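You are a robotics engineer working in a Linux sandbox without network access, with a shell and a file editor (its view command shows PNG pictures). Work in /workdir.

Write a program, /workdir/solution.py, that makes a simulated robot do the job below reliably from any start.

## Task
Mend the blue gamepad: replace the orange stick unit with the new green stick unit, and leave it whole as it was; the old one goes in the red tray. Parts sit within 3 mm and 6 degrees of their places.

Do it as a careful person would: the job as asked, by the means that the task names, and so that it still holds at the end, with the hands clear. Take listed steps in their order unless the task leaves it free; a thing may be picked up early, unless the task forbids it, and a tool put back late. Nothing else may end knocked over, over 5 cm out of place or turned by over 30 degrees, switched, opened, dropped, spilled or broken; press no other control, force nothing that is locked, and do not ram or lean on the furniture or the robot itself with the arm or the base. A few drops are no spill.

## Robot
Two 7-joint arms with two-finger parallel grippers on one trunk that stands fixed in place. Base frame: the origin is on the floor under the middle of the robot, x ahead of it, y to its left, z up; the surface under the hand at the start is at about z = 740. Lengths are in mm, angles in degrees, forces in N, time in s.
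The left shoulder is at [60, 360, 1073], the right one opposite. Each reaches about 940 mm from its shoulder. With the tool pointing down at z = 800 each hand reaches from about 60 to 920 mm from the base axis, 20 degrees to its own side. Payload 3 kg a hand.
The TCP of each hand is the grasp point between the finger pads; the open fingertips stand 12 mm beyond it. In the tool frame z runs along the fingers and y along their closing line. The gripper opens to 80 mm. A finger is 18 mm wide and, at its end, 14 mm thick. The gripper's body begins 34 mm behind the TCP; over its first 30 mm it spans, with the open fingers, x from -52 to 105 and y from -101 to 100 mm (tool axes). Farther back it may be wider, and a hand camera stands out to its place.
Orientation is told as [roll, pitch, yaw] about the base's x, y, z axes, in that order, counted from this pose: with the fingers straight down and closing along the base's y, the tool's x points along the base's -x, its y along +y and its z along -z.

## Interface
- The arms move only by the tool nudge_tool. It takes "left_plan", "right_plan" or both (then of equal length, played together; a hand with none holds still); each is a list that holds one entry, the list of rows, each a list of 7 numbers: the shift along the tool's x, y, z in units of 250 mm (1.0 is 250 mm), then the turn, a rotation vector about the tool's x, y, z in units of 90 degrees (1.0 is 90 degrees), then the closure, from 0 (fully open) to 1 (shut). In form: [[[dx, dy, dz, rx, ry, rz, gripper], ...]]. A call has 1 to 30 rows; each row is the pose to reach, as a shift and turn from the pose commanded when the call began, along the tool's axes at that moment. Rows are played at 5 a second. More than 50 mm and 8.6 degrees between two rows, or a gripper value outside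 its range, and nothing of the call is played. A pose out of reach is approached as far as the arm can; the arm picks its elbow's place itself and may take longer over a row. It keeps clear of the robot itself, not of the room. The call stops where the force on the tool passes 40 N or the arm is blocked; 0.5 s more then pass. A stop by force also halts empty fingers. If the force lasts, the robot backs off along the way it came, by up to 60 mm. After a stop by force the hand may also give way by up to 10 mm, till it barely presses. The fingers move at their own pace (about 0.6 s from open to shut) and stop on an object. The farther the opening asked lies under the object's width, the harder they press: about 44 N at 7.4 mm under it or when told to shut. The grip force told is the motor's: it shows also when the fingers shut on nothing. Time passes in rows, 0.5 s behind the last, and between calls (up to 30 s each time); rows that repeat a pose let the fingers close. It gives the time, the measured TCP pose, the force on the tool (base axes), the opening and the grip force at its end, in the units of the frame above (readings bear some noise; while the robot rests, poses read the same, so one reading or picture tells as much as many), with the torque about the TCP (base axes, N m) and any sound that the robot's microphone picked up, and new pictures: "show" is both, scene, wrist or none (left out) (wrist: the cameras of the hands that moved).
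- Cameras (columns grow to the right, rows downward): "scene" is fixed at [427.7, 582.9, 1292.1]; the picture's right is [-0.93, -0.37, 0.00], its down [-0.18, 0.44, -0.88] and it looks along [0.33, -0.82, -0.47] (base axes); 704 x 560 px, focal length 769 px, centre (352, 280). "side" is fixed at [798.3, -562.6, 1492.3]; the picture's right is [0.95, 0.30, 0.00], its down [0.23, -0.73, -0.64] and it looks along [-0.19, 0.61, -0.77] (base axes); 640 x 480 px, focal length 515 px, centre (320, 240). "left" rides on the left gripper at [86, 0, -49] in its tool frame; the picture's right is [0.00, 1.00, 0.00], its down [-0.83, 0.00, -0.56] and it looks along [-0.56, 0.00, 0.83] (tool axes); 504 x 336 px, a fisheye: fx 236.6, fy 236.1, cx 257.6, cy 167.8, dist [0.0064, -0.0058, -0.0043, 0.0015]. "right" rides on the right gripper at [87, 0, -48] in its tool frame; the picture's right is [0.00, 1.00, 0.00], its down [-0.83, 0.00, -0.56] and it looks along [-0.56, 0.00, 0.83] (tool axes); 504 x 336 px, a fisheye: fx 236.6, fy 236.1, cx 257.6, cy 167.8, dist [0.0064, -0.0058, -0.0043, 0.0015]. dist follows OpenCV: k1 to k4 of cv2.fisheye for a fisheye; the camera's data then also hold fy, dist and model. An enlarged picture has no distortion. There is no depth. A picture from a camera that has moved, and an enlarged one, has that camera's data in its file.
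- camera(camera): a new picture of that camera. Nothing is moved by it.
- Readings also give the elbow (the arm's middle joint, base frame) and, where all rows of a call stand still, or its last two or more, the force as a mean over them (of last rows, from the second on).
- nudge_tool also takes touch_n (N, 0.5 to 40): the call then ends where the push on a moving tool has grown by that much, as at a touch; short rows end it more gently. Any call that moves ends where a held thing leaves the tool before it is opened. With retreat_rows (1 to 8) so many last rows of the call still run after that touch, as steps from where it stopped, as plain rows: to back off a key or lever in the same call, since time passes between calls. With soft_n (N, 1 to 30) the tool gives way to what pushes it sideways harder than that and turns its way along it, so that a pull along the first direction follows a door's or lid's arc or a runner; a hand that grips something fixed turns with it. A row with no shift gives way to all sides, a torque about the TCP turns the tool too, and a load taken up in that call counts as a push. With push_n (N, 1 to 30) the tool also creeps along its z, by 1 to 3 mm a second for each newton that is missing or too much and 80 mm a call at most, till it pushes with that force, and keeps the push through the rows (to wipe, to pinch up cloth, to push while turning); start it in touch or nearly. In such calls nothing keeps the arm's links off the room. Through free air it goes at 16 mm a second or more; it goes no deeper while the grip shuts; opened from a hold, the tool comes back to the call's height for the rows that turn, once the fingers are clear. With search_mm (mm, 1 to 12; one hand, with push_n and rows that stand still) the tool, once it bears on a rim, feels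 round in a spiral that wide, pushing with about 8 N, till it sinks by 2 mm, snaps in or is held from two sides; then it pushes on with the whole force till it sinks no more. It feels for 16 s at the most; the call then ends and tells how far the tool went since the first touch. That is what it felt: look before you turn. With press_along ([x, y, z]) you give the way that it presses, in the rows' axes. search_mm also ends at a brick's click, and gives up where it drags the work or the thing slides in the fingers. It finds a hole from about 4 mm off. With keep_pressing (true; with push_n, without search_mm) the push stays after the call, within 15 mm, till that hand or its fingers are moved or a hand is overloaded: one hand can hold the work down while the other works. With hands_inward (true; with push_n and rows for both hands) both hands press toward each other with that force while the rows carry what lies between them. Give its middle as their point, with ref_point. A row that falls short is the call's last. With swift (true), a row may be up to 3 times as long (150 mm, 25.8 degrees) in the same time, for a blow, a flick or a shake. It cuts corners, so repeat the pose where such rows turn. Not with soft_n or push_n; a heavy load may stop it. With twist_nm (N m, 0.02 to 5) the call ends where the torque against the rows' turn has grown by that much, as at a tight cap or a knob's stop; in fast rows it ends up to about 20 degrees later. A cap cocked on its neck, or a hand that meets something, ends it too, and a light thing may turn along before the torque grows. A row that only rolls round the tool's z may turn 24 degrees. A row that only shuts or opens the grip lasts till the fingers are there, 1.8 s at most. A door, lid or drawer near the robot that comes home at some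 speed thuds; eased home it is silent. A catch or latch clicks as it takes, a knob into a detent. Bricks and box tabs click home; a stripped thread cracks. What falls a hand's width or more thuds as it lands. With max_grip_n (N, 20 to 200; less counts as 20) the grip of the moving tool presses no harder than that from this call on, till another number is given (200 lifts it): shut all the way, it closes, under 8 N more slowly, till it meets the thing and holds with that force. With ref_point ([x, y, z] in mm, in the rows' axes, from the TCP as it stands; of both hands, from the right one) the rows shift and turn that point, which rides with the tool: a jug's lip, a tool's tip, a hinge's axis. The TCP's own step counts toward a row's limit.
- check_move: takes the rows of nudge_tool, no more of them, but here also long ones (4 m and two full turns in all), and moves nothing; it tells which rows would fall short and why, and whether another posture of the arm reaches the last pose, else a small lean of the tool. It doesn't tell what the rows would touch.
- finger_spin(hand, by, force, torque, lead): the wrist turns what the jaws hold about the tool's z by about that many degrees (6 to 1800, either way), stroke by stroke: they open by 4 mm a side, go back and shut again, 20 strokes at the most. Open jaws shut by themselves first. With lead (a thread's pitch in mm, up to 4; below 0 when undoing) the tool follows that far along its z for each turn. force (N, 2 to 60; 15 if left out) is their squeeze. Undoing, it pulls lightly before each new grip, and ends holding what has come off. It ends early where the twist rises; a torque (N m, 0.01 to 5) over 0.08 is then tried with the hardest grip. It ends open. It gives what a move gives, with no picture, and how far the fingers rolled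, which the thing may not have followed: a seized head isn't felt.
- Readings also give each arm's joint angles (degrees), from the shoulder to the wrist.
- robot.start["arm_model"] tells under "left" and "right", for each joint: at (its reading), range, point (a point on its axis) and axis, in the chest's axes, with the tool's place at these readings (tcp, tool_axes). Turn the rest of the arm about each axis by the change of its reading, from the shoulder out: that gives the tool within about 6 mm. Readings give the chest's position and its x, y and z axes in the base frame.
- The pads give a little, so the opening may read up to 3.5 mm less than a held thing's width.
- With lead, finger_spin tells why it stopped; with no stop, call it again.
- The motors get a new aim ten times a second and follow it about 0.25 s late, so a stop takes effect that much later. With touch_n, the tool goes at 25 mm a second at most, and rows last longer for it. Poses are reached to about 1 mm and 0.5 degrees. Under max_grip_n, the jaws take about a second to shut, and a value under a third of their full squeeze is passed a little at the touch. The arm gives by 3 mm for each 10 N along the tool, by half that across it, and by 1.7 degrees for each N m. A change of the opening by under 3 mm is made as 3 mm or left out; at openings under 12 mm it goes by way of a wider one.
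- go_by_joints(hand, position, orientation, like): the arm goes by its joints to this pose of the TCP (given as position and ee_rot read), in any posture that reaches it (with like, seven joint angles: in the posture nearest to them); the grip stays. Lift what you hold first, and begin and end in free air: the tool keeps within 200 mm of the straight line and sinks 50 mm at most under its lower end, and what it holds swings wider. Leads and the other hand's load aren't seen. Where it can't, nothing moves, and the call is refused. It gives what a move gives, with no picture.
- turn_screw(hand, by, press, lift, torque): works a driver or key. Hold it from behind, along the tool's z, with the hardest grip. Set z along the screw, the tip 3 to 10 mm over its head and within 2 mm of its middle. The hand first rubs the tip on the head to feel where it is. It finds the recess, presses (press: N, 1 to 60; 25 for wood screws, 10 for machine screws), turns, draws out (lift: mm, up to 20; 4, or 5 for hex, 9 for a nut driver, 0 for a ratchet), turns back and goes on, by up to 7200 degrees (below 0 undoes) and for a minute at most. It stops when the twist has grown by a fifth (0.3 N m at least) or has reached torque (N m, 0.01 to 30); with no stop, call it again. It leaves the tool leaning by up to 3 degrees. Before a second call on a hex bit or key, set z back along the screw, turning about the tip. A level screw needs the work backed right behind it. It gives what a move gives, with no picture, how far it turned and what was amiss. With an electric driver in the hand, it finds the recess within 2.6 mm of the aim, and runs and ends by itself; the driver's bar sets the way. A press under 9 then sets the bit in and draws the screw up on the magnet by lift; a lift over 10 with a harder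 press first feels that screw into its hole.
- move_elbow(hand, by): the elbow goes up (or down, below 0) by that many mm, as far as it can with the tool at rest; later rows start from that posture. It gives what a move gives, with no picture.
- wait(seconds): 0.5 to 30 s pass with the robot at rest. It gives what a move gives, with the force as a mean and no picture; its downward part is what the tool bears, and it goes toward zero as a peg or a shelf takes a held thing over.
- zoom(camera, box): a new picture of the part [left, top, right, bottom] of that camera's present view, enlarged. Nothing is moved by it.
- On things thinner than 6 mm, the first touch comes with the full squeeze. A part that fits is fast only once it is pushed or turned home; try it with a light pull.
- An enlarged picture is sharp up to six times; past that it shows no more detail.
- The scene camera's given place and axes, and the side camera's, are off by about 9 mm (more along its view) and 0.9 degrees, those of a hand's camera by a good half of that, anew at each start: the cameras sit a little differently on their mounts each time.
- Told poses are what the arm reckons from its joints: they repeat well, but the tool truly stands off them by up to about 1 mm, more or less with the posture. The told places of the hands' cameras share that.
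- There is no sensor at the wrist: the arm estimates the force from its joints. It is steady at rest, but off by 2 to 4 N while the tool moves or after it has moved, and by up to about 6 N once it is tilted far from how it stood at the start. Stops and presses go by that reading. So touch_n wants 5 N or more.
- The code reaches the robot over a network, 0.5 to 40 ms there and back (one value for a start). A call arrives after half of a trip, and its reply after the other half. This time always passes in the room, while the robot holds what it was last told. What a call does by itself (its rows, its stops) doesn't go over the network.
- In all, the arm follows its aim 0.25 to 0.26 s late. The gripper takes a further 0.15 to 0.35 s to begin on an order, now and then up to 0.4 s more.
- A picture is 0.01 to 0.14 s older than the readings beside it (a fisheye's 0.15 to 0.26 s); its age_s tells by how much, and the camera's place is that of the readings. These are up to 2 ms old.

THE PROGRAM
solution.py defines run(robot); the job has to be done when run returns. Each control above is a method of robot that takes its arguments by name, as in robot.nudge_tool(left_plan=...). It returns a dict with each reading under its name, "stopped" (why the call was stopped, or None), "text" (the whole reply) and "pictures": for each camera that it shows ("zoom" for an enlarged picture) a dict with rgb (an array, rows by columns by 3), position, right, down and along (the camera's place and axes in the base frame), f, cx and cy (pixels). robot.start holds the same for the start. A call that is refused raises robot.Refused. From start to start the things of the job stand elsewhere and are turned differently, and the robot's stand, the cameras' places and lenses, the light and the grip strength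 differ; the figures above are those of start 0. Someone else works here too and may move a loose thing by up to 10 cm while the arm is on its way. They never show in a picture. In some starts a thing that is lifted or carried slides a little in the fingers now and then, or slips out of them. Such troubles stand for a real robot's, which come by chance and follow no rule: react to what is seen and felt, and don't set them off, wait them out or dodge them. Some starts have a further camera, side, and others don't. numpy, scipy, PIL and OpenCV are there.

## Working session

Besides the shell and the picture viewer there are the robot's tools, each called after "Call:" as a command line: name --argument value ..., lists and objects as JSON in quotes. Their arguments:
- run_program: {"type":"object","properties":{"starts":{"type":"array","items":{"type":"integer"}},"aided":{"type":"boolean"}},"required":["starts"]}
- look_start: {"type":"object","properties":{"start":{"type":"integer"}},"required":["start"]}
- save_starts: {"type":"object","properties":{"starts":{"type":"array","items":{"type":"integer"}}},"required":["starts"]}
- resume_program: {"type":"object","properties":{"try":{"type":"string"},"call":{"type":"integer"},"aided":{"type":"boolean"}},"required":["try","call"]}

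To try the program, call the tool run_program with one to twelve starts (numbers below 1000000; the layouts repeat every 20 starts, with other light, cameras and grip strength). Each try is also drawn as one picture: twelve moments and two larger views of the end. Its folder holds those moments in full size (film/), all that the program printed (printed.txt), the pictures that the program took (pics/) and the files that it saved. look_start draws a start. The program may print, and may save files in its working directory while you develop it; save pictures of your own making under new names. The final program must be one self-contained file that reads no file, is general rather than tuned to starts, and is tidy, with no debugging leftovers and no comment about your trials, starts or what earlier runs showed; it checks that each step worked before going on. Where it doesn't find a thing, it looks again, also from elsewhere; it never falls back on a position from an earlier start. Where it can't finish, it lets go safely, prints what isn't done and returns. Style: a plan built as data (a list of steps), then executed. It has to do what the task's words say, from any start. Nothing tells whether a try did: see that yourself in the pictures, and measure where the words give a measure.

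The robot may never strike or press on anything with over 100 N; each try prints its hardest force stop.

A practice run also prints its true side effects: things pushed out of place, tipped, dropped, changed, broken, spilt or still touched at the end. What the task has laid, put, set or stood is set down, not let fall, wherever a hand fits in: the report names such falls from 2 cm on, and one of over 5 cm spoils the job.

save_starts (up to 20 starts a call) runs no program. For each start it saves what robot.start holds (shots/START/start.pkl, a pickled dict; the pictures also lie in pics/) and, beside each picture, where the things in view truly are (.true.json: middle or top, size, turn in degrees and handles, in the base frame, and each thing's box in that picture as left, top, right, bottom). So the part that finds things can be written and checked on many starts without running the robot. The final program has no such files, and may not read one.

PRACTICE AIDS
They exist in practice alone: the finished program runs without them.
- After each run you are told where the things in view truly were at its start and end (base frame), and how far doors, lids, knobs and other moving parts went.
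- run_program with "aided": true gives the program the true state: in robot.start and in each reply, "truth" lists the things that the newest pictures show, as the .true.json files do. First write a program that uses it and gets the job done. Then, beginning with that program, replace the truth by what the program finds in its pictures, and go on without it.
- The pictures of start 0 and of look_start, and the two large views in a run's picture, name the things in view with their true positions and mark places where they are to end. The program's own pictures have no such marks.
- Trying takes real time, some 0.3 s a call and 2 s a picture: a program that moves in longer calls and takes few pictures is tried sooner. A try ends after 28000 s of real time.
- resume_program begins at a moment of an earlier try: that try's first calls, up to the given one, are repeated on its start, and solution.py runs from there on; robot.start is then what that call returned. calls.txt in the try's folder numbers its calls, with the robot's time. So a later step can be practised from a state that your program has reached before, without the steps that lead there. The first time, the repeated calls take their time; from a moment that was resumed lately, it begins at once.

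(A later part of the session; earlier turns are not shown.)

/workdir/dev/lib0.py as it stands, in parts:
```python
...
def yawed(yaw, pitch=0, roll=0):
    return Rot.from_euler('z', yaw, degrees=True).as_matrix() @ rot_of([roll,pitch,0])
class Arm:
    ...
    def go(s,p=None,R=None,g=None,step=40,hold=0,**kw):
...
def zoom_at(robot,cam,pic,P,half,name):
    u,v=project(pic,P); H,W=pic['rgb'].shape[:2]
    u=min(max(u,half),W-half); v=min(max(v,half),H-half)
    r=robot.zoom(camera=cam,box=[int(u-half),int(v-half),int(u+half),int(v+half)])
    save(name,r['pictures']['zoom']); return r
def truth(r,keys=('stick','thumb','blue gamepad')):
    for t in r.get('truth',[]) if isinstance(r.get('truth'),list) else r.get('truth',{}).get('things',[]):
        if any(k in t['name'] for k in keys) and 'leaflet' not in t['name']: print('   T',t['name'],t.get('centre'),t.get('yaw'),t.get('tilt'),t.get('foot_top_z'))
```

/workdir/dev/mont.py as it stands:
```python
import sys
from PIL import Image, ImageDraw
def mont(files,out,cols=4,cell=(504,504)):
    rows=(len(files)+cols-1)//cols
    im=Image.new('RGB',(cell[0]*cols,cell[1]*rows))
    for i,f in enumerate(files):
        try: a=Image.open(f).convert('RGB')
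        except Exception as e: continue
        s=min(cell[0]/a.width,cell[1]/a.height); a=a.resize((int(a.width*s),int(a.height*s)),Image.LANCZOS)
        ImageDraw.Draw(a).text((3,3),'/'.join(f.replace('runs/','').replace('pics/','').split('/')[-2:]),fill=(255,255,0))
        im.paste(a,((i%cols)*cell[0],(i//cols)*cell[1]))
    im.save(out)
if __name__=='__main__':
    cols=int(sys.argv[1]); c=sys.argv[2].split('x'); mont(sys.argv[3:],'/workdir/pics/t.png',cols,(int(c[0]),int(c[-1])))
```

Call:
run_program --starts '[0]' --aided true

```text
start 0: the program crashed; ended at 14 s after 13 calls; force stops 0; side effects: none; picture: runs/003_start0/film.png
truly, at the start (base frame, mm): green stick unit middle [787.0, 112.0, 763.0], turned 38.0 degrees; black thumb grip middle [676.0, -32.0, 787.0], turned -90.0 degrees; black thumb grip middle [676.0, -67.0, 787.0], turned -90.0 degrees; stick cover middle [679.0, -50.0, 771.0], turned -90.0 degrees; mend tray top [760.0, -245.0, 750.0], turned -90.0 degrees; red tray middle [760.0, -245.0, 757.0], turned -90.0 degrees; blue gamepad middle [672.0, -50.0, 760.0], turned -90.0 degrees; brown work board middle [700.0, -50.0, 762.0], turned -90.0 degrees; blue jack plug middle [788.0, -476.0, 746.0], turned -90.0 degrees; yellow jack plug middle [816.0, -494.0, 746.0], turned -90.0 degrees; blue gamepad leaflet middle [947.0, -74.0, 873.0], turned -90.0 degrees; blue patch lead middle [653.0, -578.0, 742.0]; yellow patch lead middle [678.0, -578.0, 742.0]; white patch lead middle [704.0, -578.0, 742.0]; white jack plug middle [844.0, -512.0, 746.0], turned -90.0 degrees; red patch lead middle [731.0, -578.0, 742.0]
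truly, at the end (base frame, mm): green stick unit middle [787.0, 112.0, 763.0], turned 38.0 degrees; black thumb grip middle [676.0, -32.0, 787.0], turned -90.0 degrees; black thumb grip middle [676.0, -67.0, 787.0], turned -90.0 degrees; stick cover middle [679.0, -50.0, 771.0], turned -90.0 degrees; orange stick unit middle [676.0, -32.0, 772.0], turned -90.0 degrees; mend tray top [760.0, -245.0, 750.0], turned -90.0 degrees; brown work board middle [700.0, -50.0, 762.0], turned -90.0 degrees; blue gamepad middle [672.0, -50.0, 760.0], turned -90.0 degrees; blue gamepad leaflet middle [947.0, -74.0, 873.0], turned -90.0 degrees; red tray middle [760.0, -245.0, 757.0], turned -90.0 degrees; yellow cloth middle [649.0, 501.0, 763.0], its own corners [[648.0, 508.0, 741.0], [619.0, 407.0, 741.0], [632.0, 477.0, 800.0], [670.0, 619.0, 741.0]], 22% lying open
12.0, 746.0]], 'top_z': 746.0}, {'name': 'white jack plug', 'centre': [844.0, -512.0, 746.0], 'size': [12.0, 12.0, 50.0], 'yaw': -90.0, 'tilt': 90, 'foot_top_z': [740.0, 752.0]}, {'name': 'red patch lead', 'centre': [731.0, -578.0, 742.0], 'corners': [[643.0, -547.0, 742.0], [643.0, -609.0, 742.0], [850.0, -626.0, 746.0], [850.0, -530.0, 746.0]], 'top_z': 746.0}]
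left -> [ 420.  400. 1100.] at [ 421.4  399.5 1099.8] [0.0, 0.0, 0.0] F [-0.4, -1.1, 0.0] open 80.0 0.1 stopped None t 2.7
      ["left joints allow a turn about the tool's z of: [260.0, -180.0]"]
right -> [ 700. -245.  850.] at [ 699.6 -245.1  850.3] [0.0, 0.1, 0.0] F [-1.8, -1.9, 0.2] open 80.0 0.1 stopped None t 4.4
      ["right joints allow a turn about the tool's z of: [140.0, -250.0]"]
right -> [ 660. -245.  800.] at [ 659.3 -244.4  799.8] [0.0, -29.9, 0.2] F [-1.1, 0.2, 1.5] open 80.0 0.0 stopped None t 6.5
      ["right joints allow a turn about the tool's z of: [190.0, -320.0]"]
right -> [ 660. -245.  860.] at [ 660.3 -244.9  859.6] [-0.2, -29.9, 0.2] F [-2.6, -1.0, 0.9] open 80.0 0.0 stopped None t 7.8
      ["right joints allow a turn about the tool's z of: [160.0, -290.0]"]
right -> [640. -50. 790.] at [640.7 -50.  790.5] [0.1, -34.8, -0.3] F [-2.0, -0.3, 2.0] open 80.0 0.1 stopped None t 9.5
      ["right joints allow a turn about the tool's z of: [140.0, -320.0]"]
right -> [600. -50. 860.] at [600.1 -50.2 859.6] [0.2, -34.9, -0.2] F [-2.3, -0.9, 1.8] open 80.0 0.1 stopped None t 11.0
      ["right joints allow a turn about the tool's z of: [130.0, -310.0]"]
right -> [780. 112. 830.] at [751.1  85.9 835.4] [0.0, -5.8, 0.0] F [-3.2, -1.6, 1.8] open 80.0 0.0 stopped None t 13.0
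      ['right hand out of reach, approached as far as the arm can: row 6 (row 6: the arm is stretched; short by 5.0 mm and 1.0 degrees)', "right joints allow a turn about the tool's z of: [90.0, -240.0]"]
right -> [780. 112. 830.] at [751.1  86.2 834.9] [0.1, -5.8, 0.0] F [-3.0, -1.3, 1.5] open 80.0 0.1 stopped None t 13.9
      ["right joints allow a turn about the tool's z of: [90.0, -240.0]"]
Traceback (most recent call last):
  File "solution.py", line 66, in run
    zoom_at(robot,'side',r['pictures']['side'],[787,112,763],40,'a8')
                         ~~~~~~~~~~~~~^^^^^^^^
KeyError: 'side'
```

```bash
cd /workdir; d=runs/003_start0; python3 dev/mont.py 4 504 $d/a{0,1,2,3,4,5,6,7}.png
```

```text
(no output)
```

View /workdir/pics/t.png

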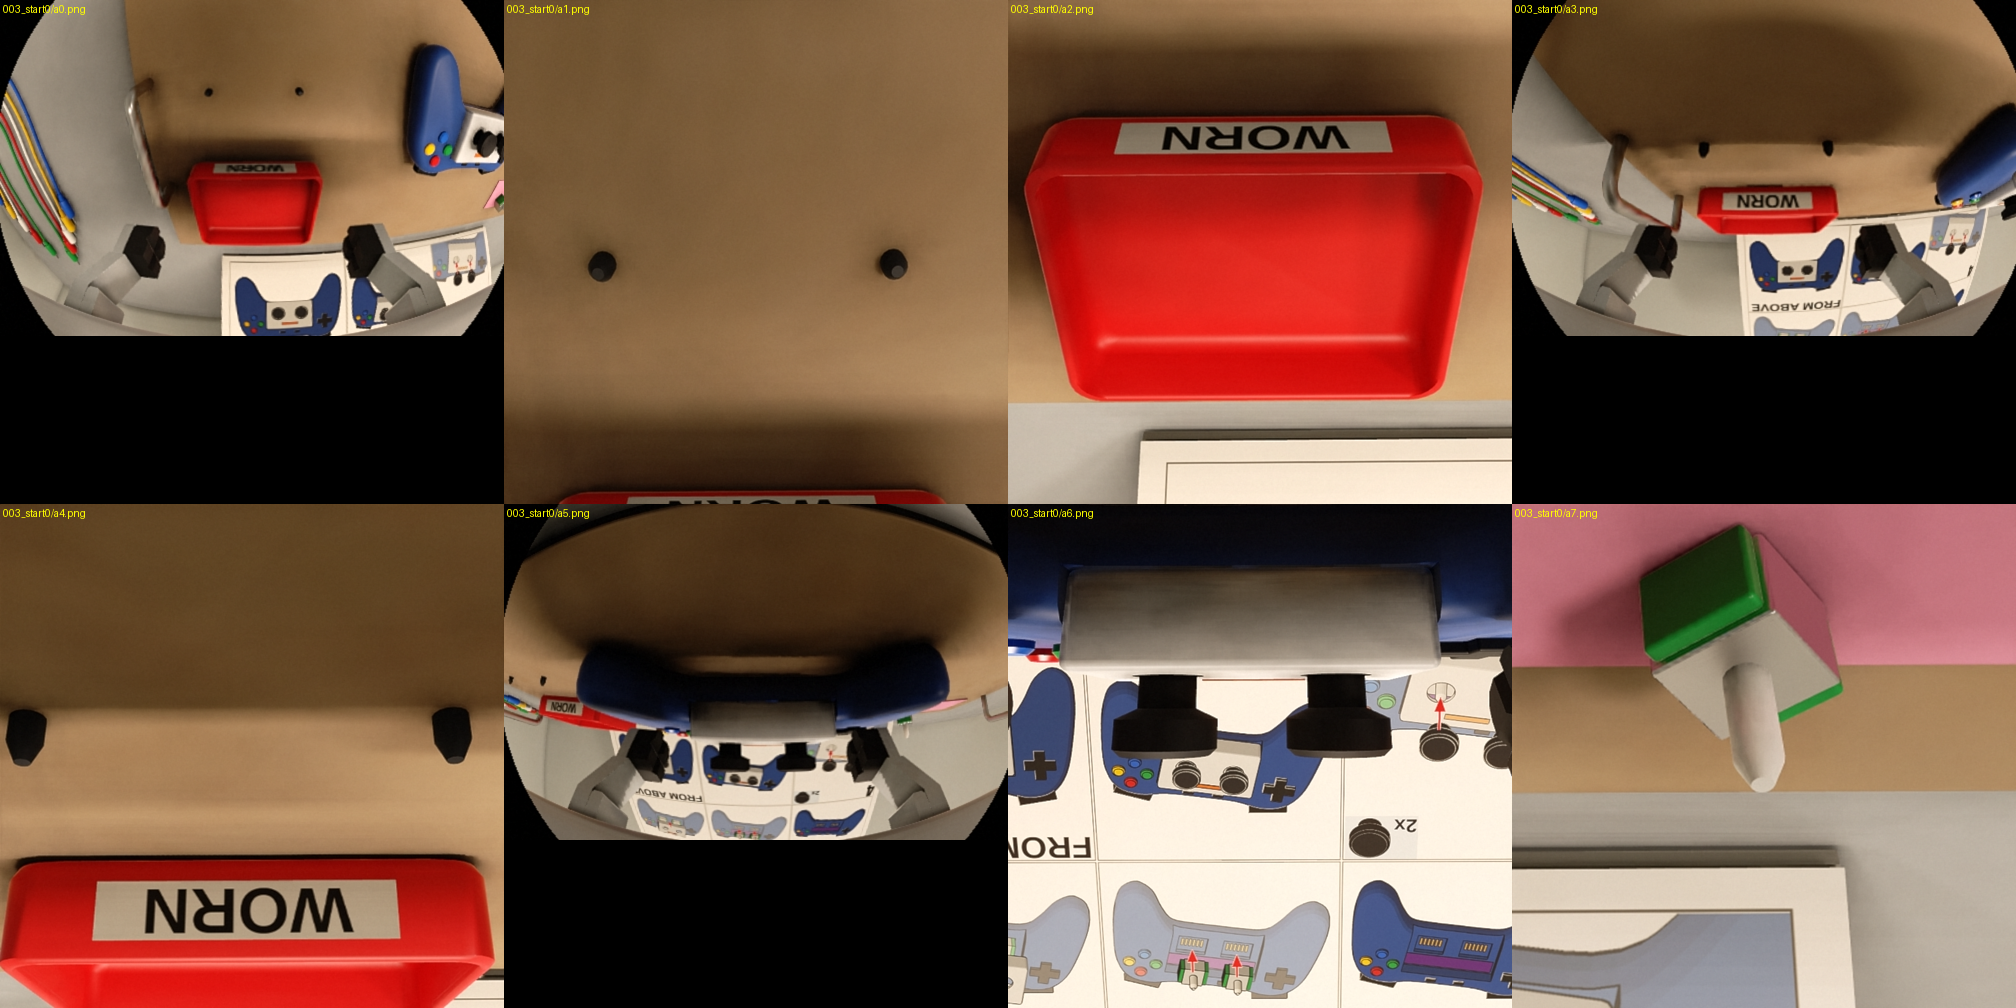

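```bash
cd /workdir; cat >> dev/lib0.py <<'E'
def G(mm): return 1-mm/80
def cam(robot,c): return robot.camera(camera=c)['pictures'][c]
def views(robot,P,name,half=60,cams=('scene','side')):
    for c in cams:
        pic=robot.start['pictures'].get(c) if c in robot.start['pictures'] and c in ('scene','side') else cam(robot,c)
        r=zoom_at(robot,c,pic,P,half,name+'_'+c)
    return r
E
cat dev/lib0.py > solution.py; cat >> solution.py <<'E'
def run(robot):
    L=Arm(robot,'left'); Rr=Arm(robot,'right')
    L.go([400,200,1150])
    Rr.go([676,-67,860],R=yawed(90),g=G(40))
    Rr.go([676,-67,794.5],step=20)
    views(robot,[676,-67,790],'a',cams=('scene','side','right'))
    Rr.go(g=1,hold=4,max_grip_n=40)
    truth(views(robot,[676,-67,790],'b',cams=('scene','right')))
    for dz in (2,4,6,8,12,20):
        Rr.go([676,-67,794.5+dz],step=1,hold=2)
        truth(views(robot,[676,-67,790],f'c{dz}',cams=('scene',)))
E
```

```text
(no output)
```

Call:
run_program --starts '[0]' --aided true

```text
start 0: the program ran to its end; ended at 21 s after 23 calls; force stops 0; side effects: mend thumb2 is still touched; picture: runs/004_start0/film.png
truly, at the start (base frame, mm): green stick unit middle [787.0, 112.0, 763.0], turned 38.0 degrees; black thumb grip middle [676.0, -32.0, 787.0], turned -90.0 degrees; black thumb grip middle [676.0, -67.0, 787.0], turned -90.0 degrees; stick cover middle [679.0, -50.0, 771.0], turned -90.0 degrees; mend tray top [760.0, -245.0, 750.0], turned -90.0 degrees; red tray middle [760.0, -245.0, 757.0], turned -90.0 degrees; blue gamepad middle [672.0, -50.0, 760.0], turned -90.0 degrees; brown work board middle [700.0, -50.0, 762.0], turned -90.0 degrees; blue jack plug middle [788.0, -476.0, 746.0], turned -90.0 degrees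; yellow jack plug middle [816.0, -494.0, 746.0], turned -90.0 degrees; blue gamepad leaflet middle [947.0, -74.0, 873.0], turned -90.0 degrees; blue patch lead middle [653.0, -578.0, 742.0]; yellow patch lead middle [678.0, -578.0, 742.0]; white patch lead middle [704.0, -578.0, 742.0]; white jack plug middle [844.0, -512.0, 746.0], turned -90.0 degrees; red patch lead middle [731.0, -578.0, 742.0]
truly, at the end (base frame, mm): green stick unit middle [787.0, 112.0, 763.0], turned 38.0 degrees; green stick unit middle [676.0, -67.0, 772.0], turned -90.0 degrees; black thumb grip middle [676.0, -32.0, 787.0], turned -90.0 degrees; black thumb grip middle [675.0, -67.0, 806.0], turned -90.0 degrees; stick cover middle [679.0, -50.0, 771.0], turned -90.0 degrees; mend tray top [760.0, -245.0, 750.0], turned -90.0 degrees; blue gamepad middle [672.0, -50.0, 760.0], turned -90.0 degrees; brown work board middle [700.0, -50.0, 762.0], turned -90.0 degrees; red tray middle [760.0, -245.0, 757.0], turned -90.0 degrees; blue gamepad leaflet middle [947.0, -74.0, 873.0], turned -90.0 degrees; blue jack plug middle [788.0, -476.0, 746.0], turned -90.0 degrees
82.0, 799.0]
   T stick cover [679.0, -50.0, 771.0] -90.0 0 [761.0, 780.0]
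   T blue gamepad [672.0, -50.0, 760.0] -90.0 0 [746.0, 775.0]
right -> [676.  -67.  800.5] at [676.2 -66.6 800.9] [0.1, 0.2, 90.0] F [-1.4, 0.0, 0.9] open 18.6 43.8 stopped None t 13.9
      ["right joints allow a turn about the tool's z of: [210.0, -170.0]"]
   T green stick unit [787.0, 112.0, 763.0] 38.0 0 [748.0, 779.0]
   T green stick unit [676.0, -67.0, 772.0] -90.0 0 [757.0, 788.0]
   T black thumb grip [676.0, -32.0, 787.0] -90.0 0 [778.0, 795.0]
   T black thumb grip [676.0, -67.0, 793.0] -90.0 2 [784.0, 801.0]
   T stick cover [679.0, -50.0, 771.0] -90.0 0 [761.0, 780.0]
   T blue gamepad [672.0, -50.0, 760.0] -90.0 0 [746.0, 775.0]
right -> [676.  -67.  802.5] at [676.2 -66.7 802.5] [0.1, 0.2, 90.0] F [-1.5, -0.1, 1.2] open 18.6 43.9 stopped None t 15.6
      ["right joints allow a turn about the tool's z of: [210.0, -170.0]"]
   T green stick unit [787.0, 112.0, 763.0] 38.0 0 [748.0, 779.0]
   T green stick unit [676.0, -67.0, 772.0] -90.0 0 [757.0, 788.0]
   T black thumb grip [676.0, -32.0, 787.0] -90.0 0 [778.0, 795.0]
   T black thumb grip [676.0, -67.0, 794.0] -90.0 2 [785.0, 803.0]
   T stick cover [679.0, -50.0, 771.0] -90.0 0 [761.0, 780.0]
   T blue gamepad [672.0, -50.0, 760.0] -90.0 0 [746.0, 775.0]
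right -> [676.  -67.  806.5] at [675.9 -66.6 807.1] [0.1, 0.2, 90.0] F [-0.5, 0.5, 0.1] open 18.6 44.4 stopped None t 17.7
      ["right joints allow a turn about the tool's z of: [210.0, -170.0]"]
   T green stick unit [787.0, 112.0, 763.0] 38.0 0 [748.0, 779.0]
   T green stick unit [676.0, -67.0, 772.0] -90.0 0 [757.0, 788.0]
   T black thumb grip [676.0, -32.0, 787.0] -90.0 0 [778.0, 795.0]
   T black thumb grip [675.0, -68.0, 799.0] -90.0 2 [790.0, 807.0]
   T stick cover [679.0, -50.0, 771.0] -90.0 0 [761.0, 780.0]
   T blue gamepad [672.0, -50.0, 760.0] -90.0 0 [746.0, 775.0]
right -> [676.  -67.  814.5] at [675.8 -66.5 814.7] [0.1, 0.2, 90.0] F [-1.7, -0.2, 1.3] open 18.6 44.4 stopped None t 20.6
      ["right joints allow a turn about the tool's z of: [210.0, -170.0]"]
   T green stick unit [787.0, 112.0, 763.0] 38.0 0 [748.0, 779.0]
   T green stick unit [676.0, -67.0, 772.0] -90.0 0 [757.0, 788.0]
   T black thumb grip [676.0, -32.0, 787.0] -90.0 0 [778.0, 795.0]
   T black thumb grip [675.0, -67.0, 806.0] -90.0 2 [798.0, 815.0]
   T stick cover [679.0, -50.0, 771.0] -90.0 0 [761.0, 780.0]
   T blue gamepad [672.0, -50.0, 760.0] -90.0 0 [746.0, 775.0]
```

```bash
cd /workdir; d=runs/004_start0; grep -v -e "joints allow" -e "green" $d/printed.txt | head -32; python3 dev/mont.py 4 504 $d/a_*.png $d/b_*.png $d/c{2,6,20}_*.png
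```

```text
left -> [ 400.  200. 1150.] at [ 400.1  199.5 1149.8] [-0.1, -0.2, 0.0] F [-0.4, 0.0, -1.2] open 80.0 0.0 stopped None t 1.4
right -> [676. -67. 860.] at [676.  -66.7 860. ] [0.2, 0.2, 90.1] F [-2.1, -1.6, 0.4] open 40.0 0.1 stopped None t 4.5
right -> [676.  -67.  794.5] at [676.2 -66.6 794.5] [0.1, 0.2, 90.0] F [-1.6, 0.7, 1.1] open 40.0 0.0 stopped None t 5.8
right -> [676.  -67.  794.5] at [676.2 -66.6 795. ] [0.1, 0.2, 90.0] F [-1.4, 0.5, 1.6] open 18.5 44.5 stopped None t 8.6
   T black thumb grip [676.0, -32.0, 787.0] -90.0 0 [778.0, 795.0]
   T black thumb grip [676.0, -67.0, 787.0] -90.0 2 [778.0, 795.0]
   T stick cover [679.0, -50.0, 771.0] -90.0 0 [761.0, 780.0]
   T blue gamepad [672.0, -50.0, 760.0] -90.0 0 [746.0, 775.0]
right -> [676.  -67.  796.5] at [676.4 -66.7 796.2] [0.1, 0.2, 90.0] F [-1.3, -0.2, 0.3] open 18.6 43.8 stopped None t 10.5
   T black thumb grip [676.0, -32.0, 787.0] -90.0 0 [778.0, 795.0]
   T black thumb grip [676.0, -68.0, 788.0] -90.0 2 [780.0, 797.0]
   T stick cover [679.0, -50.0, 771.0] -90.0 0 [761.0, 780.0]
   T blue gamepad [672.0, -50.0, 760.0] -90.0 0 [746.0, 775.0]
right -> [676.  -67.  798.5] at [676.4 -66.5 798.5] [0.1, 0.2, 90.0] F [-2.0, 0.3, 0.2] open 18.6 44.0 stopped None t 12.2
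   T black thumb grip [676.0, -32.0, 787.0] -90.0 0 [778.0, 795.0]
   T black thumb grip [676.0, -67.0, 790.0] -90.0 2 [782.0, 799.0]
   T stick cover [679.0, -50.0, 771.0] -90.0 0 [761.0, 780.0]
   T blue gamepad [672.0, -50.0, 760.0] -90.0 0 [746.0, 775.0]
right -> [676.  -67.  800.5] at [676.2 -66.6 800.9] [0.1, 0.2, 90.0] F [-1.4, 0.0, 0.9] open 18.6 43.8 stopped None t 13.9
   T black thumb grip [676.0, -32.0, 787.0] -90.0 0 [778.0, 795.0]
   T black thumb grip [676.0, -67.0, 793.0] -90.0 2 [784.0, 801.0]
   T stick cover [679.0, -50.0, 771.0] -90.0 0 [761.0, 780.0]
   T blue gamepad [672.0, -50.0, 760.0] -90.0 0 [746.0, 775.0]
right -> [676.  -67.  802.5] at [676.2 -66.7 802.5] [0.1, 0.2, 90.0] F [-1.5, -0.1, 1.2] open 18.6 43.9 stopped None t 15.6
   T black thumb grip [676.0, -32.0, 787.0] -90.0 0 [778.0, 795.0]
   T black thumb grip [676.0, -67.0, 794.0] -90.0 2 [785.0, 803.0]
   T stick cover [679.0, -50.0, 771.0] -90.0 0 [761.0, 780.0]
   T blue gamepad [672.0, -50.0, 760.0] -90.0 0 [746.0, 775.0]
right -> [676.  -67.  806.5] at [675.9 -66.6 807.1] [0.1, 0.2, 90.0] F [-0.5, 0.5, 0.1] open 18.6 44.4 stopped None t 17.7
   T black thumb grip [676.0, -32.0, 787.0] -90.0 0 [778.0, 795.0]
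   T black thumb grip [675.0, -68.0, 799.0] -90.0 2 [790.0, 807.0]
   T stick cover [679.0, -50.0, 771.0] -90.0 0 [761.0, 780.0]
```

View /workdir/pics/t.png

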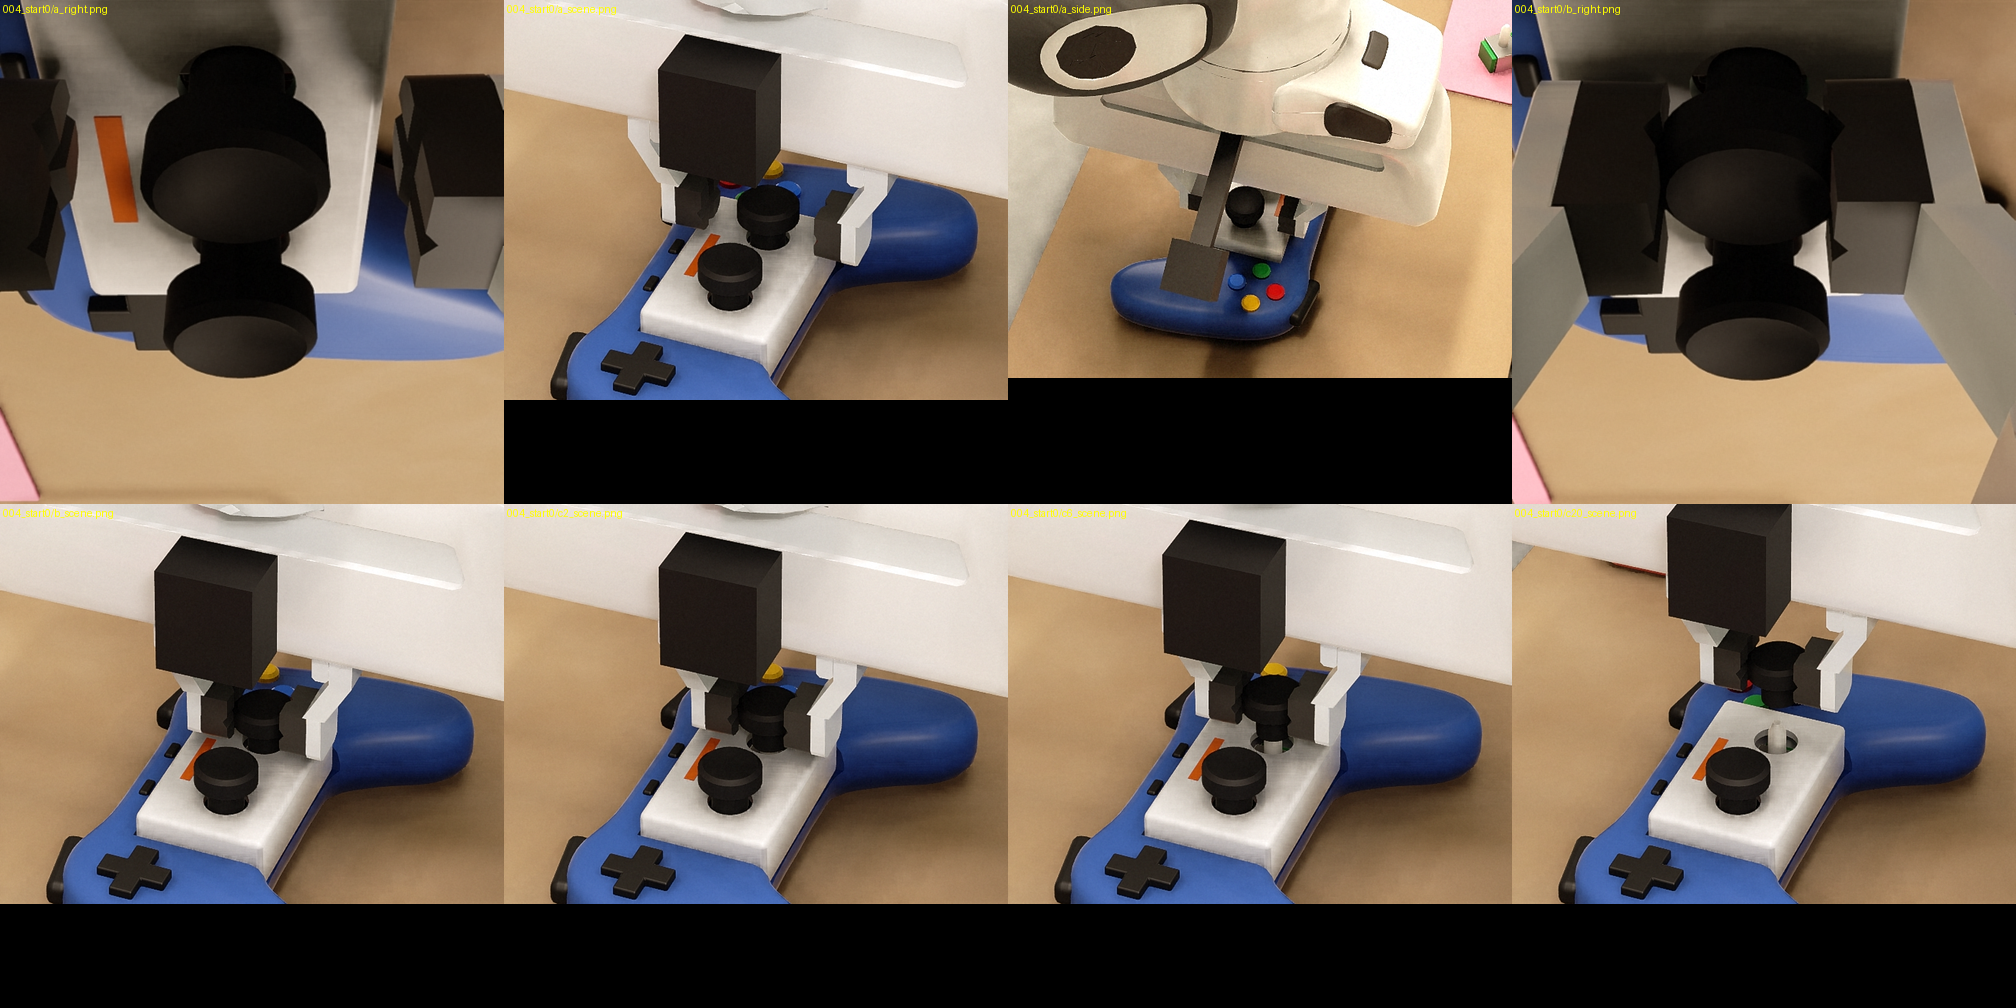

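```bash
cd /workdir; cat dev/lib0.py > solution.py; cat >> solution.py <<'E'
def run(robot):
    L=Arm(robot,'left'); Rr=Arm(robot,'right')
    L.go([400,200,1150])
    for y,py in ((-67.5,-170),(-32.5,-200)):
        Rr.go([676,y,830],R=yawed(90),g=G(36))
        Rr.go([676,y,794.5],step=20)
        Rr.go(g=1,hold=4,max_grip_n=25)
        Rr.go([676,y,820],step=10)
        Rr.go([620,py,820])
        Rr.go([620,py,766],step=20)
        Rr.go([620,py,758],step=2,touch_n=5)
        truth(views(robot,[620,py,760],f'p{py}',cams=('right',)))
        Rr.go(g=G(36),hold=3)
        Rr.go([620,py,830])
    Rr.go([679,-50,830],g=G(60))
    views(robot,[676,-50,780],'a',cams=('scene','right'))
    Rr.go([679,-50,786.5],step=20)
    views(robot,[676,-50,780],'b',cams=('scene','right'))
    Rr.go(g=1,hold=4,max_grip_n=25)
    for dz in (2,4,8,30):
        Rr.go([679,-50,786.5+dz],step=2,hold=2)
        truth(views(robot,[676,-50,790],f'c{dz}',cams=('scene',)),keys=('cover','gamepad'))
    Rr.go([780,-100,820])
    Rr.go([780,-100,776],step=20)
    Rr.go([780,-100,768],step=2,touch_n=5)
    Rr.go(g=G(60),hold=3)
    Rr.go([780,-100,840])
    Rr.go([676,-50,840])
    truth(views(robot,[676,-50,770],'d',cams=('scene','right')))
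    Rr.go([740,-50,840],R=yawed(0))
    truth(views(robot,[676,-50,770],'e',cams=('scene','right'),half=70))
    Rr.go([676,-50,820],R=yawed(0))
    truth(views(robot,[676,-50,770],'f',cams=('right',),half=80))
    views(robot,[780,-100,760],'g',cams=('scene',),half=40)
E
```

```text
(no output)
```

Call:
run_program --starts '[0]' --aided true

```text
start 0: the program ran to its end; ended at 56 s after 57 calls; force stops 0; side effects: none; picture: runs/005_start0/film.png
truly, at the start (base frame, mm): green stick unit middle [787.0, 112.0, 763.0], turned 38.0 degrees; black thumb grip middle [676.0, -32.0, 787.0], turned -90.0 degrees; black thumb grip middle [676.0, -67.0, 787.0], turned -90.0 degrees; stick cover middle [679.0, -50.0, 771.0], turned -90.0 degrees; mend tray top [760.0, -245.0, 750.0], turned -90.0 degrees; red tray middle [760.0, -245.0, 757.0], turned -90.0 degrees; blue gamepad middle [672.0, -50.0, 760.0], turned -90.0 degrees; brown work board middle [700.0, -50.0, 762.0], turned -90.0 degrees; blue jack plug middle [788.0, -476.0, 746.0], turned -90.0 degrees; yellow jack plug middle [816.0, -494.0, 746.0], turned -90.0 degrees; blue gamepad leaflet middle [947.0, -74.0, 873.0], turned -90.0 degrees; blue patch lead middle [653.0, -578.0, 742.0]; yellow patch lead middle [678.0, -578.0, 742.0]; white patch lead middle [704.0, -578.0, 742.0]; white jack plug middle [844.0, -512.0, 746.0], turned -90.0 degrees; red patch lead middle [731.0, -578.0, 742.0]
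truly, at the end (base frame, mm): green stick unit middle [787.0, 112.0, 763.0], turned 38.0 degrees; green stick unit middle [694.0, -88.0, 772.0], turned -93.0 degrees; black thumb grip middle [620.0, -200.0, 754.0], turned -90.0 degrees; black thumb grip middle [614.0, -170.0, 754.0], turned -90.0 degrees; stick cover middle [699.0, -70.0, 771.0], turned -93.0 degrees; orange stick unit middle [696.0, -52.0, 772.0], turned -93.0 degrees; mend tray top [760.0, -245.0, 750.0], turned -90.0 degrees; blue gamepad middle [691.0, -70.0, 760.0], turned -93.0 degrees; brown work board middle [700.0, -50.0, 762.0], turned -90.0 degrees; red tray middle [760.0, -245.0, 757.0], turned -90.0 degrees; blue gamepad leaflet middle [947.0, -74.0, 873.0], turned -90.0 degrees; blue jack plug middle [788.0, -476.0, 746.0], turned -90.0 degrees
rce on the tool changed by as much as was asked; the commanded pose now lies on the row's line, as far along as the tool got"]
right -> [ 780.6 -100.   780. ] at [779.9 -99.7 780.5] [0.4, 0.1, 90.1] F [0.8, -0.4, 3.2] open 59.5 0.0 stopped None t 48.2
      ["right joints allow a turn about the tool's z of: [200.0, -150.0]"]
right -> [ 780. -100.  840.] at [ 779.4 -100.4  839.2] [0.1, 0.0, 90.2] F [-0.9, -0.3, 0.9] open 59.8 0.1 stopped None t 49.1
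      ["right joints allow a turn about the tool's z of: [200.0, -160.0]"]
right -> [676. -50. 840.] at [674.8 -50.3 839.1] [-0.1, 0.0, 90.1] F [-1.4, -0.7, 0.8] open 59.8 0.1 stopped None t 50.2
      ["right joints allow a turn about the tool's z of: [210.0, -170.0]"]
   T green stick unit [787.0, 112.0, 763.0] 38.0 0 [748.0, 779.0]
   T green stick unit [694.0, -88.0, 772.0] -93.0 0 [757.0, 788.0]
   T black thumb grip [620.0, -200.0, 754.0] -90.0 0 [746.0, 762.0]
   T black thumb grip [614.0, -170.0, 754.0] -90.0 0 [746.0, 762.0]
   T stick cover [699.0, -70.0, 771.0] -93.0 0 [761.0, 780.0]
   T orange stick unit [696.0, -52.0, 772.0] -93.0 0 [757.0, 788.0]
   T blue gamepad [691.0, -70.0, 760.0] -93.0 0 [746.0, 775.0]
right -> [740. -50. 840.] at [739.7 -50.1 839.1] [0.0, 0.0, -0.3] F [0.2, -0.2, -0.1] open 59.8 0.1 stopped None t 53.7
      ["right joints allow a turn about the tool's z of: [110.0, -250.0]"]
   T green stick unit [787.0, 112.0, 763.0] 38.0 0 [748.0, 779.0]
   T green stick unit [694.0, -88.0, 772.0] -93.0 0 [757.0, 788.0]
   T black thumb grip [620.0, -200.0, 754.0] -90.0 0 [746.0, 762.0]
   T black thumb grip [614.0, -170.0, 754.0] -90.0 0 [746.0, 762.0]
   T stick cover [699.0, -70.0, 771.0] -93.0 0 [761.0, 780.0]
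   T orange stick unit [696.0, -52.0, 772.0] -93.0 0 [757.0, 788.0]
   T blue gamepad [691.0, -70.0, 760.0] -93.0 0 [746.0, 775.0]
right -> [676. -50. 820.] at [674.9 -50.7 819.1] [0.0, -0.3, 0.0] F [-0.8, -0.6, 0.0] open 59.8 0.1 stopped None t 55.3
      ["right joints allow a turn about the tool's z of: [120.0, -260.0]"]
   T green stick unit [787.0, 112.0, 763.0] 38.0 0 [748.0, 779.0]
   T green stick unit [694.0, -88.0, 772.0] -93.0 0 [757.0, 788.0]
   T black thumb grip [620.0, -200.0, 754.0] -90.0 0 [746.0, 762.0]
   T black thumb grip [614.0, -170.0, 754.0] -90.0 0 [746.0, 762.0]
   T stick cover [699.0, -70.0, 771.0] -93.0 0 [761.0, 780.0]
   T orange stick unit [696.0, -52.0, 772.0] -93.0 0 [757.0, 788.0]
   T blue gamepad [691.0, -70.0, 760.0] -93.0 0 [746.0, 775.0]
```

```bash
cd /workdir; d=runs/005_start0; grep -v -e "^      \[\"right joints allow" -e "green" $d/printed.txt | head -62 | cut -c1-200; python3 dev/mont.py 4 504 $d/p-*.png $d/b_*.png $d/c{2,8,30}_*.png $d/d_scene.png
```

```text
left -> [ 400.  200. 1150.] at [ 400.   199.4 1149.2] [-0.1, -0.2, 0.0] F [-0.5, 0.0, -1.0] open 80.0 0.0 stopped None t 1.4
      ["left joints allow a turn about the tool's z of: [290.0, -150.0]"]
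right -> [676.  -67.5 830. ] at [676.3 -67.4 830.6] [-0.2, 0.1, 90.1] F [-2.8, -1.5, 0.1] open 35.6 0.1 stopped None t 4.3
right -> [676.  -67.5 794.5] at [675.9 -67.2 795. ] [-0.2, 0.0, 89.8] F [-0.5, -2.3, 1.5] open 35.6 0.0 stopped None t 5.2
right -> [676.  -67.5 794.5] at [675.9 -67.2 794.7] [-0.2, 0.0, 89.8] F [0.0, -2.5, 0.8] open 18.5 24.1 stopped None t 7.5
right -> [676.  -67.5 820. ] at [676.1 -67.8 820. ] [-0.2, 0.0, 89.8] F [-0.8, -0.7, 0.4] open 18.5 25.0 stopped None t 8.7
right -> [ 620. -170.  820.] at [ 619.8 -169.5  820.2] [-0.2, -0.1, 89.8] F [-0.9, -0.8, -0.3] open 18.5 24.6 stopped None t 9.8
right -> [ 620. -170.  766.] at [ 620.3 -170.1  766.6] [-0.2, -0.1, 89.8] F [-2.8, -0.3, 1.1] open 18.6 24.9 stopped None t 10.9
right -> [ 620. -170.  758.] at [ 620.4 -169.8  762.1] [-0.2, 0.0, 89.8] F [-2.6, 0.4, 1.3] open 18.6 24.5 stopped stopped in row 4 (right hand): the force on the tool changed by as much as was asked;
   T black thumb grip [676.0, -32.0, 787.0] -90.0 0 [778.0, 795.0]
   T black thumb grip [620.0, -170.0, 754.0] -90.0 0 [746.0, 763.0]
   T stick cover [679.0, -50.0, 771.0] -90.0 0 [761.0, 780.0]
   T blue gamepad [672.0, -50.0, 760.0] -90.0 0 [746.0, 775.0]
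right -> [ 620.4 -169.8  762.1] at [ 620.4 -169.8  762.1] [-0.2, 0.0, 89.8] F [-2.7, 0.3, 1.4] open 35.6 0.0 stopped None t 14.3
right -> [ 620. -170.  830.] at [ 620.  -170.4  829.9] [-0.2, 0.0, 89.8] F [-2.1, -0.4, 1.1] open 35.6 0.1 stopped None t 15.4
right -> [676.  -32.5 830. ] at [675.8 -33.  830.1] [0.2, 0.1, 90.2] F [-0.8, -0.5, 1.4] open 35.6 0.1 stopped None t 16.7
right -> [676.  -32.5 794.5] at [675.8 -32.5 795. ] [0.2, 0.1, 90.2] F [-0.9, -0.5, 2.5] open 35.6 0.0 stopped None t 17.6
right -> [676.  -32.5 794.5] at [675.6 -32.7 793.9] [0.1, 0.1, 90.2] F [-0.9, -0.1, 1.6] open 19.9 26.9 stopped None t 20.3
right -> [676.  -32.5 820. ] at [675.6 -32.3 819.5] [0.2, 0.1, 90.2] F [-1.5, -1.2, -0.3] open 19.9 27.4 stopped None t 21.4
right -> [ 620. -200.  820.] at [ 619.9 -200.3  820.4] [0.1, 0.0, 90.3] F [-1.8, 0.0, 0.8] open 19.9 27.2 stopped None t 22.9
right -> [ 620. -200.  766.] at [ 620.2 -199.9  766.1] [0.1, 0.1, 90.2] F [-1.3, -0.1, 1.3] open 19.9 26.4 stopped None t 24.1
right -> [ 620. -200.  758.] at [ 619.8 -200.   761. ] [0.2, 0.1, 90.2] F [-0.7, 0.0, 0.6] open 19.9 27.2 stopped stopped in row 4 (right hand): the force on the tool changed by as much as was asked; 
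   T black thumb grip [620.0, -200.0, 754.0] -90.0 0 [746.0, 763.0]
   T black thumb grip [614.0, -170.0, 754.0] -90.0 0 [746.0, 762.0]
   T stick cover [679.0, -50.0, 771.0] -90.0 0 [761.0, 780.0]
   T blue gamepad [672.0, -50.0, 760.0] -90.0 0 [746.0, 775.0]
right -> [ 619.8 -200.   761. ] at [ 619.8 -200.   761. ] [0.2, 0.1, 90.2] F [-0.6, -0.1, 0.4] open 35.9 0.0 stopped None t 27.2
right -> [ 620. -200.  830.] at [ 620.1 -200.2  829.6] [0.1, 0.1, 90.2] F [-1.8, -0.2, -0.1] open 35.9 0.1 stopped None t 28.1
right -> [679. -50. 830.] at [679.4 -50.2 830.4] [0.3, 0.2, 90.2] F [-2.2, -1.3, 1.0] open 59.9 0.0 stopped None t 29.6
right -> [679.  -50.  786.5] at [679.  -49.6 787. ] [0.1, 0.1, 90.2] F [-1.7, 0.4, 1.1] open 59.9 0.1 stopped None t 31.4
right -> [679.  -50.  786.5] at [678.8 -49.8 786.9] [0.2, 0.1, 90.2] F [-1.7, 0.6, 1.0] open 43.2 25.6 stopped None t 34.3
right -> [679.  -50.  788.5] at [679.  -50.2 788.2] [0.2, 0.1, 90.2] F [-1.9, 0.1, -1.4] open 43.2 25.9 stopped None t 35.4
   T stick cover [679.0, -50.0, 772.0] -90.0 0 [762.0, 781.0]
   T blue gamepad [671.0, -50.0, 762.0] -90.0 0 [747.0, 776.0]
right -> [679.  -50.  790.5] at [678.9 -50.2 790.1] [0.2, 0.1, 90.2] F [-1.9, -0.4, -1.2] open 43.2 25.8 stopped None t 37.0
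   T stick cover [679.0, -50.0, 774.0] -90.0 0 [764.0, 783.0]
   T blue gamepad [671.0, -50.0, 764.0] -90.0 0 [749.0, 778.0]
right -> [679.  -50.  794.5] at [679.  -50.1 794.6] [0.2, 0.1, 90.2] F [-1.4, -0.5, -1.8] open 43.2 26.2 stopped None t 38.7
   T stick cover [679.0, -50.0, 778.0] -90.0 0 [768.0, 787.0]
   T blue gamepad [671.0, -50.0, 768.0] -90.0 0 [753.0, 782.0]
right -> [679.  -50.  816.5] at [679.  -49.9 817. ] [0.2, 0.1, 90.2] F [-2.9, 0.0, -1.6] open 43.2 25.6 stopped None t 42.2
   T stick cover [679.0, -50.0, 801.0] -90.0 0 [791.0, 810.0]
   T blue gamepad [671.0, -50.0, 791.0] -90.0 0 [776.0, 805.0]
right -> [ 780. -100.  820.] at [ 778.8 -100.1  820.9] [0.1, 0.0, 90.2] F [-1.4, -1.1, -0.1] open 27.8 0.0 stopped stopped in row 3 (right hand): the held thing left the tool; the commanded pose is no
right -> [ 780. -100.  776.] at [780.7 -99.8 779.9] [0.3, 0.1, 90.2] F [-3.1, 0.1, 7.3] open 0.0 0.6 stopped None t 44.9
right -> [ 780. -100.  768.] at [ 780.6 -100.   780. ] [0.3, 0.1, 90.2] F [-1.4, 0.7, 2.2] open 0.0 0.0 stopped stopped in row 3 (right hand): the force on the tool changed by as much as was asked; th
right -> [ 780.6 -100.   780. ] at [779.9 -99.7 780.5] [0.4, 0.1, 90.1] F [0.8, -0.4, 3.2] open 59.5 0.0 stopped None t 48.2
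right -> [ 780. -100.  840.] at [ 779.4 -100.4  839.2] [0.1, 0.0, 90.2] F [-0.9, -0.3, 0.9] open 59.8 0.1 stopped None t 49.1
right -> [676. -50. 840.] at [674.8 -50.3 839.1] [-0.1, 0.0, 90.1] F [-1.4, -0.7, 0.8] open 59.8 0.1 stopped None t 50.2
   T black thumb grip [620.0, -200.0, 754.0] -90.0 0 [746.0, 762.0]
   T black thumb grip [614.0, -170.0, 754.0] -90.0 0 [746.0, 762.0]
   T stick cover [699.0, -70.0, 771.0] -93.0 0 [761.0, 780.0]
   T orange stick unit [696.0, -52.0, 772.0] -93.0 0 [757.0, 788.0]
   T blue gamepad [691.0, -70.0, 760.0] -93.0 0 [746.0, 775.0]
right -> [740. -50. 840.] at [739.7 -50.1 839.1] [0.0, 0.0, -0.3] F [0.2, -0.2, -0.1] open 59.8 0.1 stopped None t 53.7
   T black thumb grip [620.0, -200.0, 754.0] -90.0 0 [746.0, 762.0]
   T black thumb grip [614.0, -170.0, 754.0] -90.0 0 [746.0, 762.0]
   T stick cover [699.0, -70.0, 771.0] -93.0 0 [761.0, 780.0]
   T orange stick unit [696.0, -52.0, 772.0] -93.0 0 [757.0, 788.0]
   T blue gamepad [691.0, -70.0, 760.0] -93.0 0 [746.0, 775.0]
right -> [676. -50. 820.] at [674.9 -50.7 819.1] [0.0, -0.3, 0.0] F [-0.8, -0.6, 0.0] open 59.8 0.1 stopped None t 55.3
   T black thumb grip [620.0, -200.0, 754.0] -90.0 0 [746.0, 762.0]
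```

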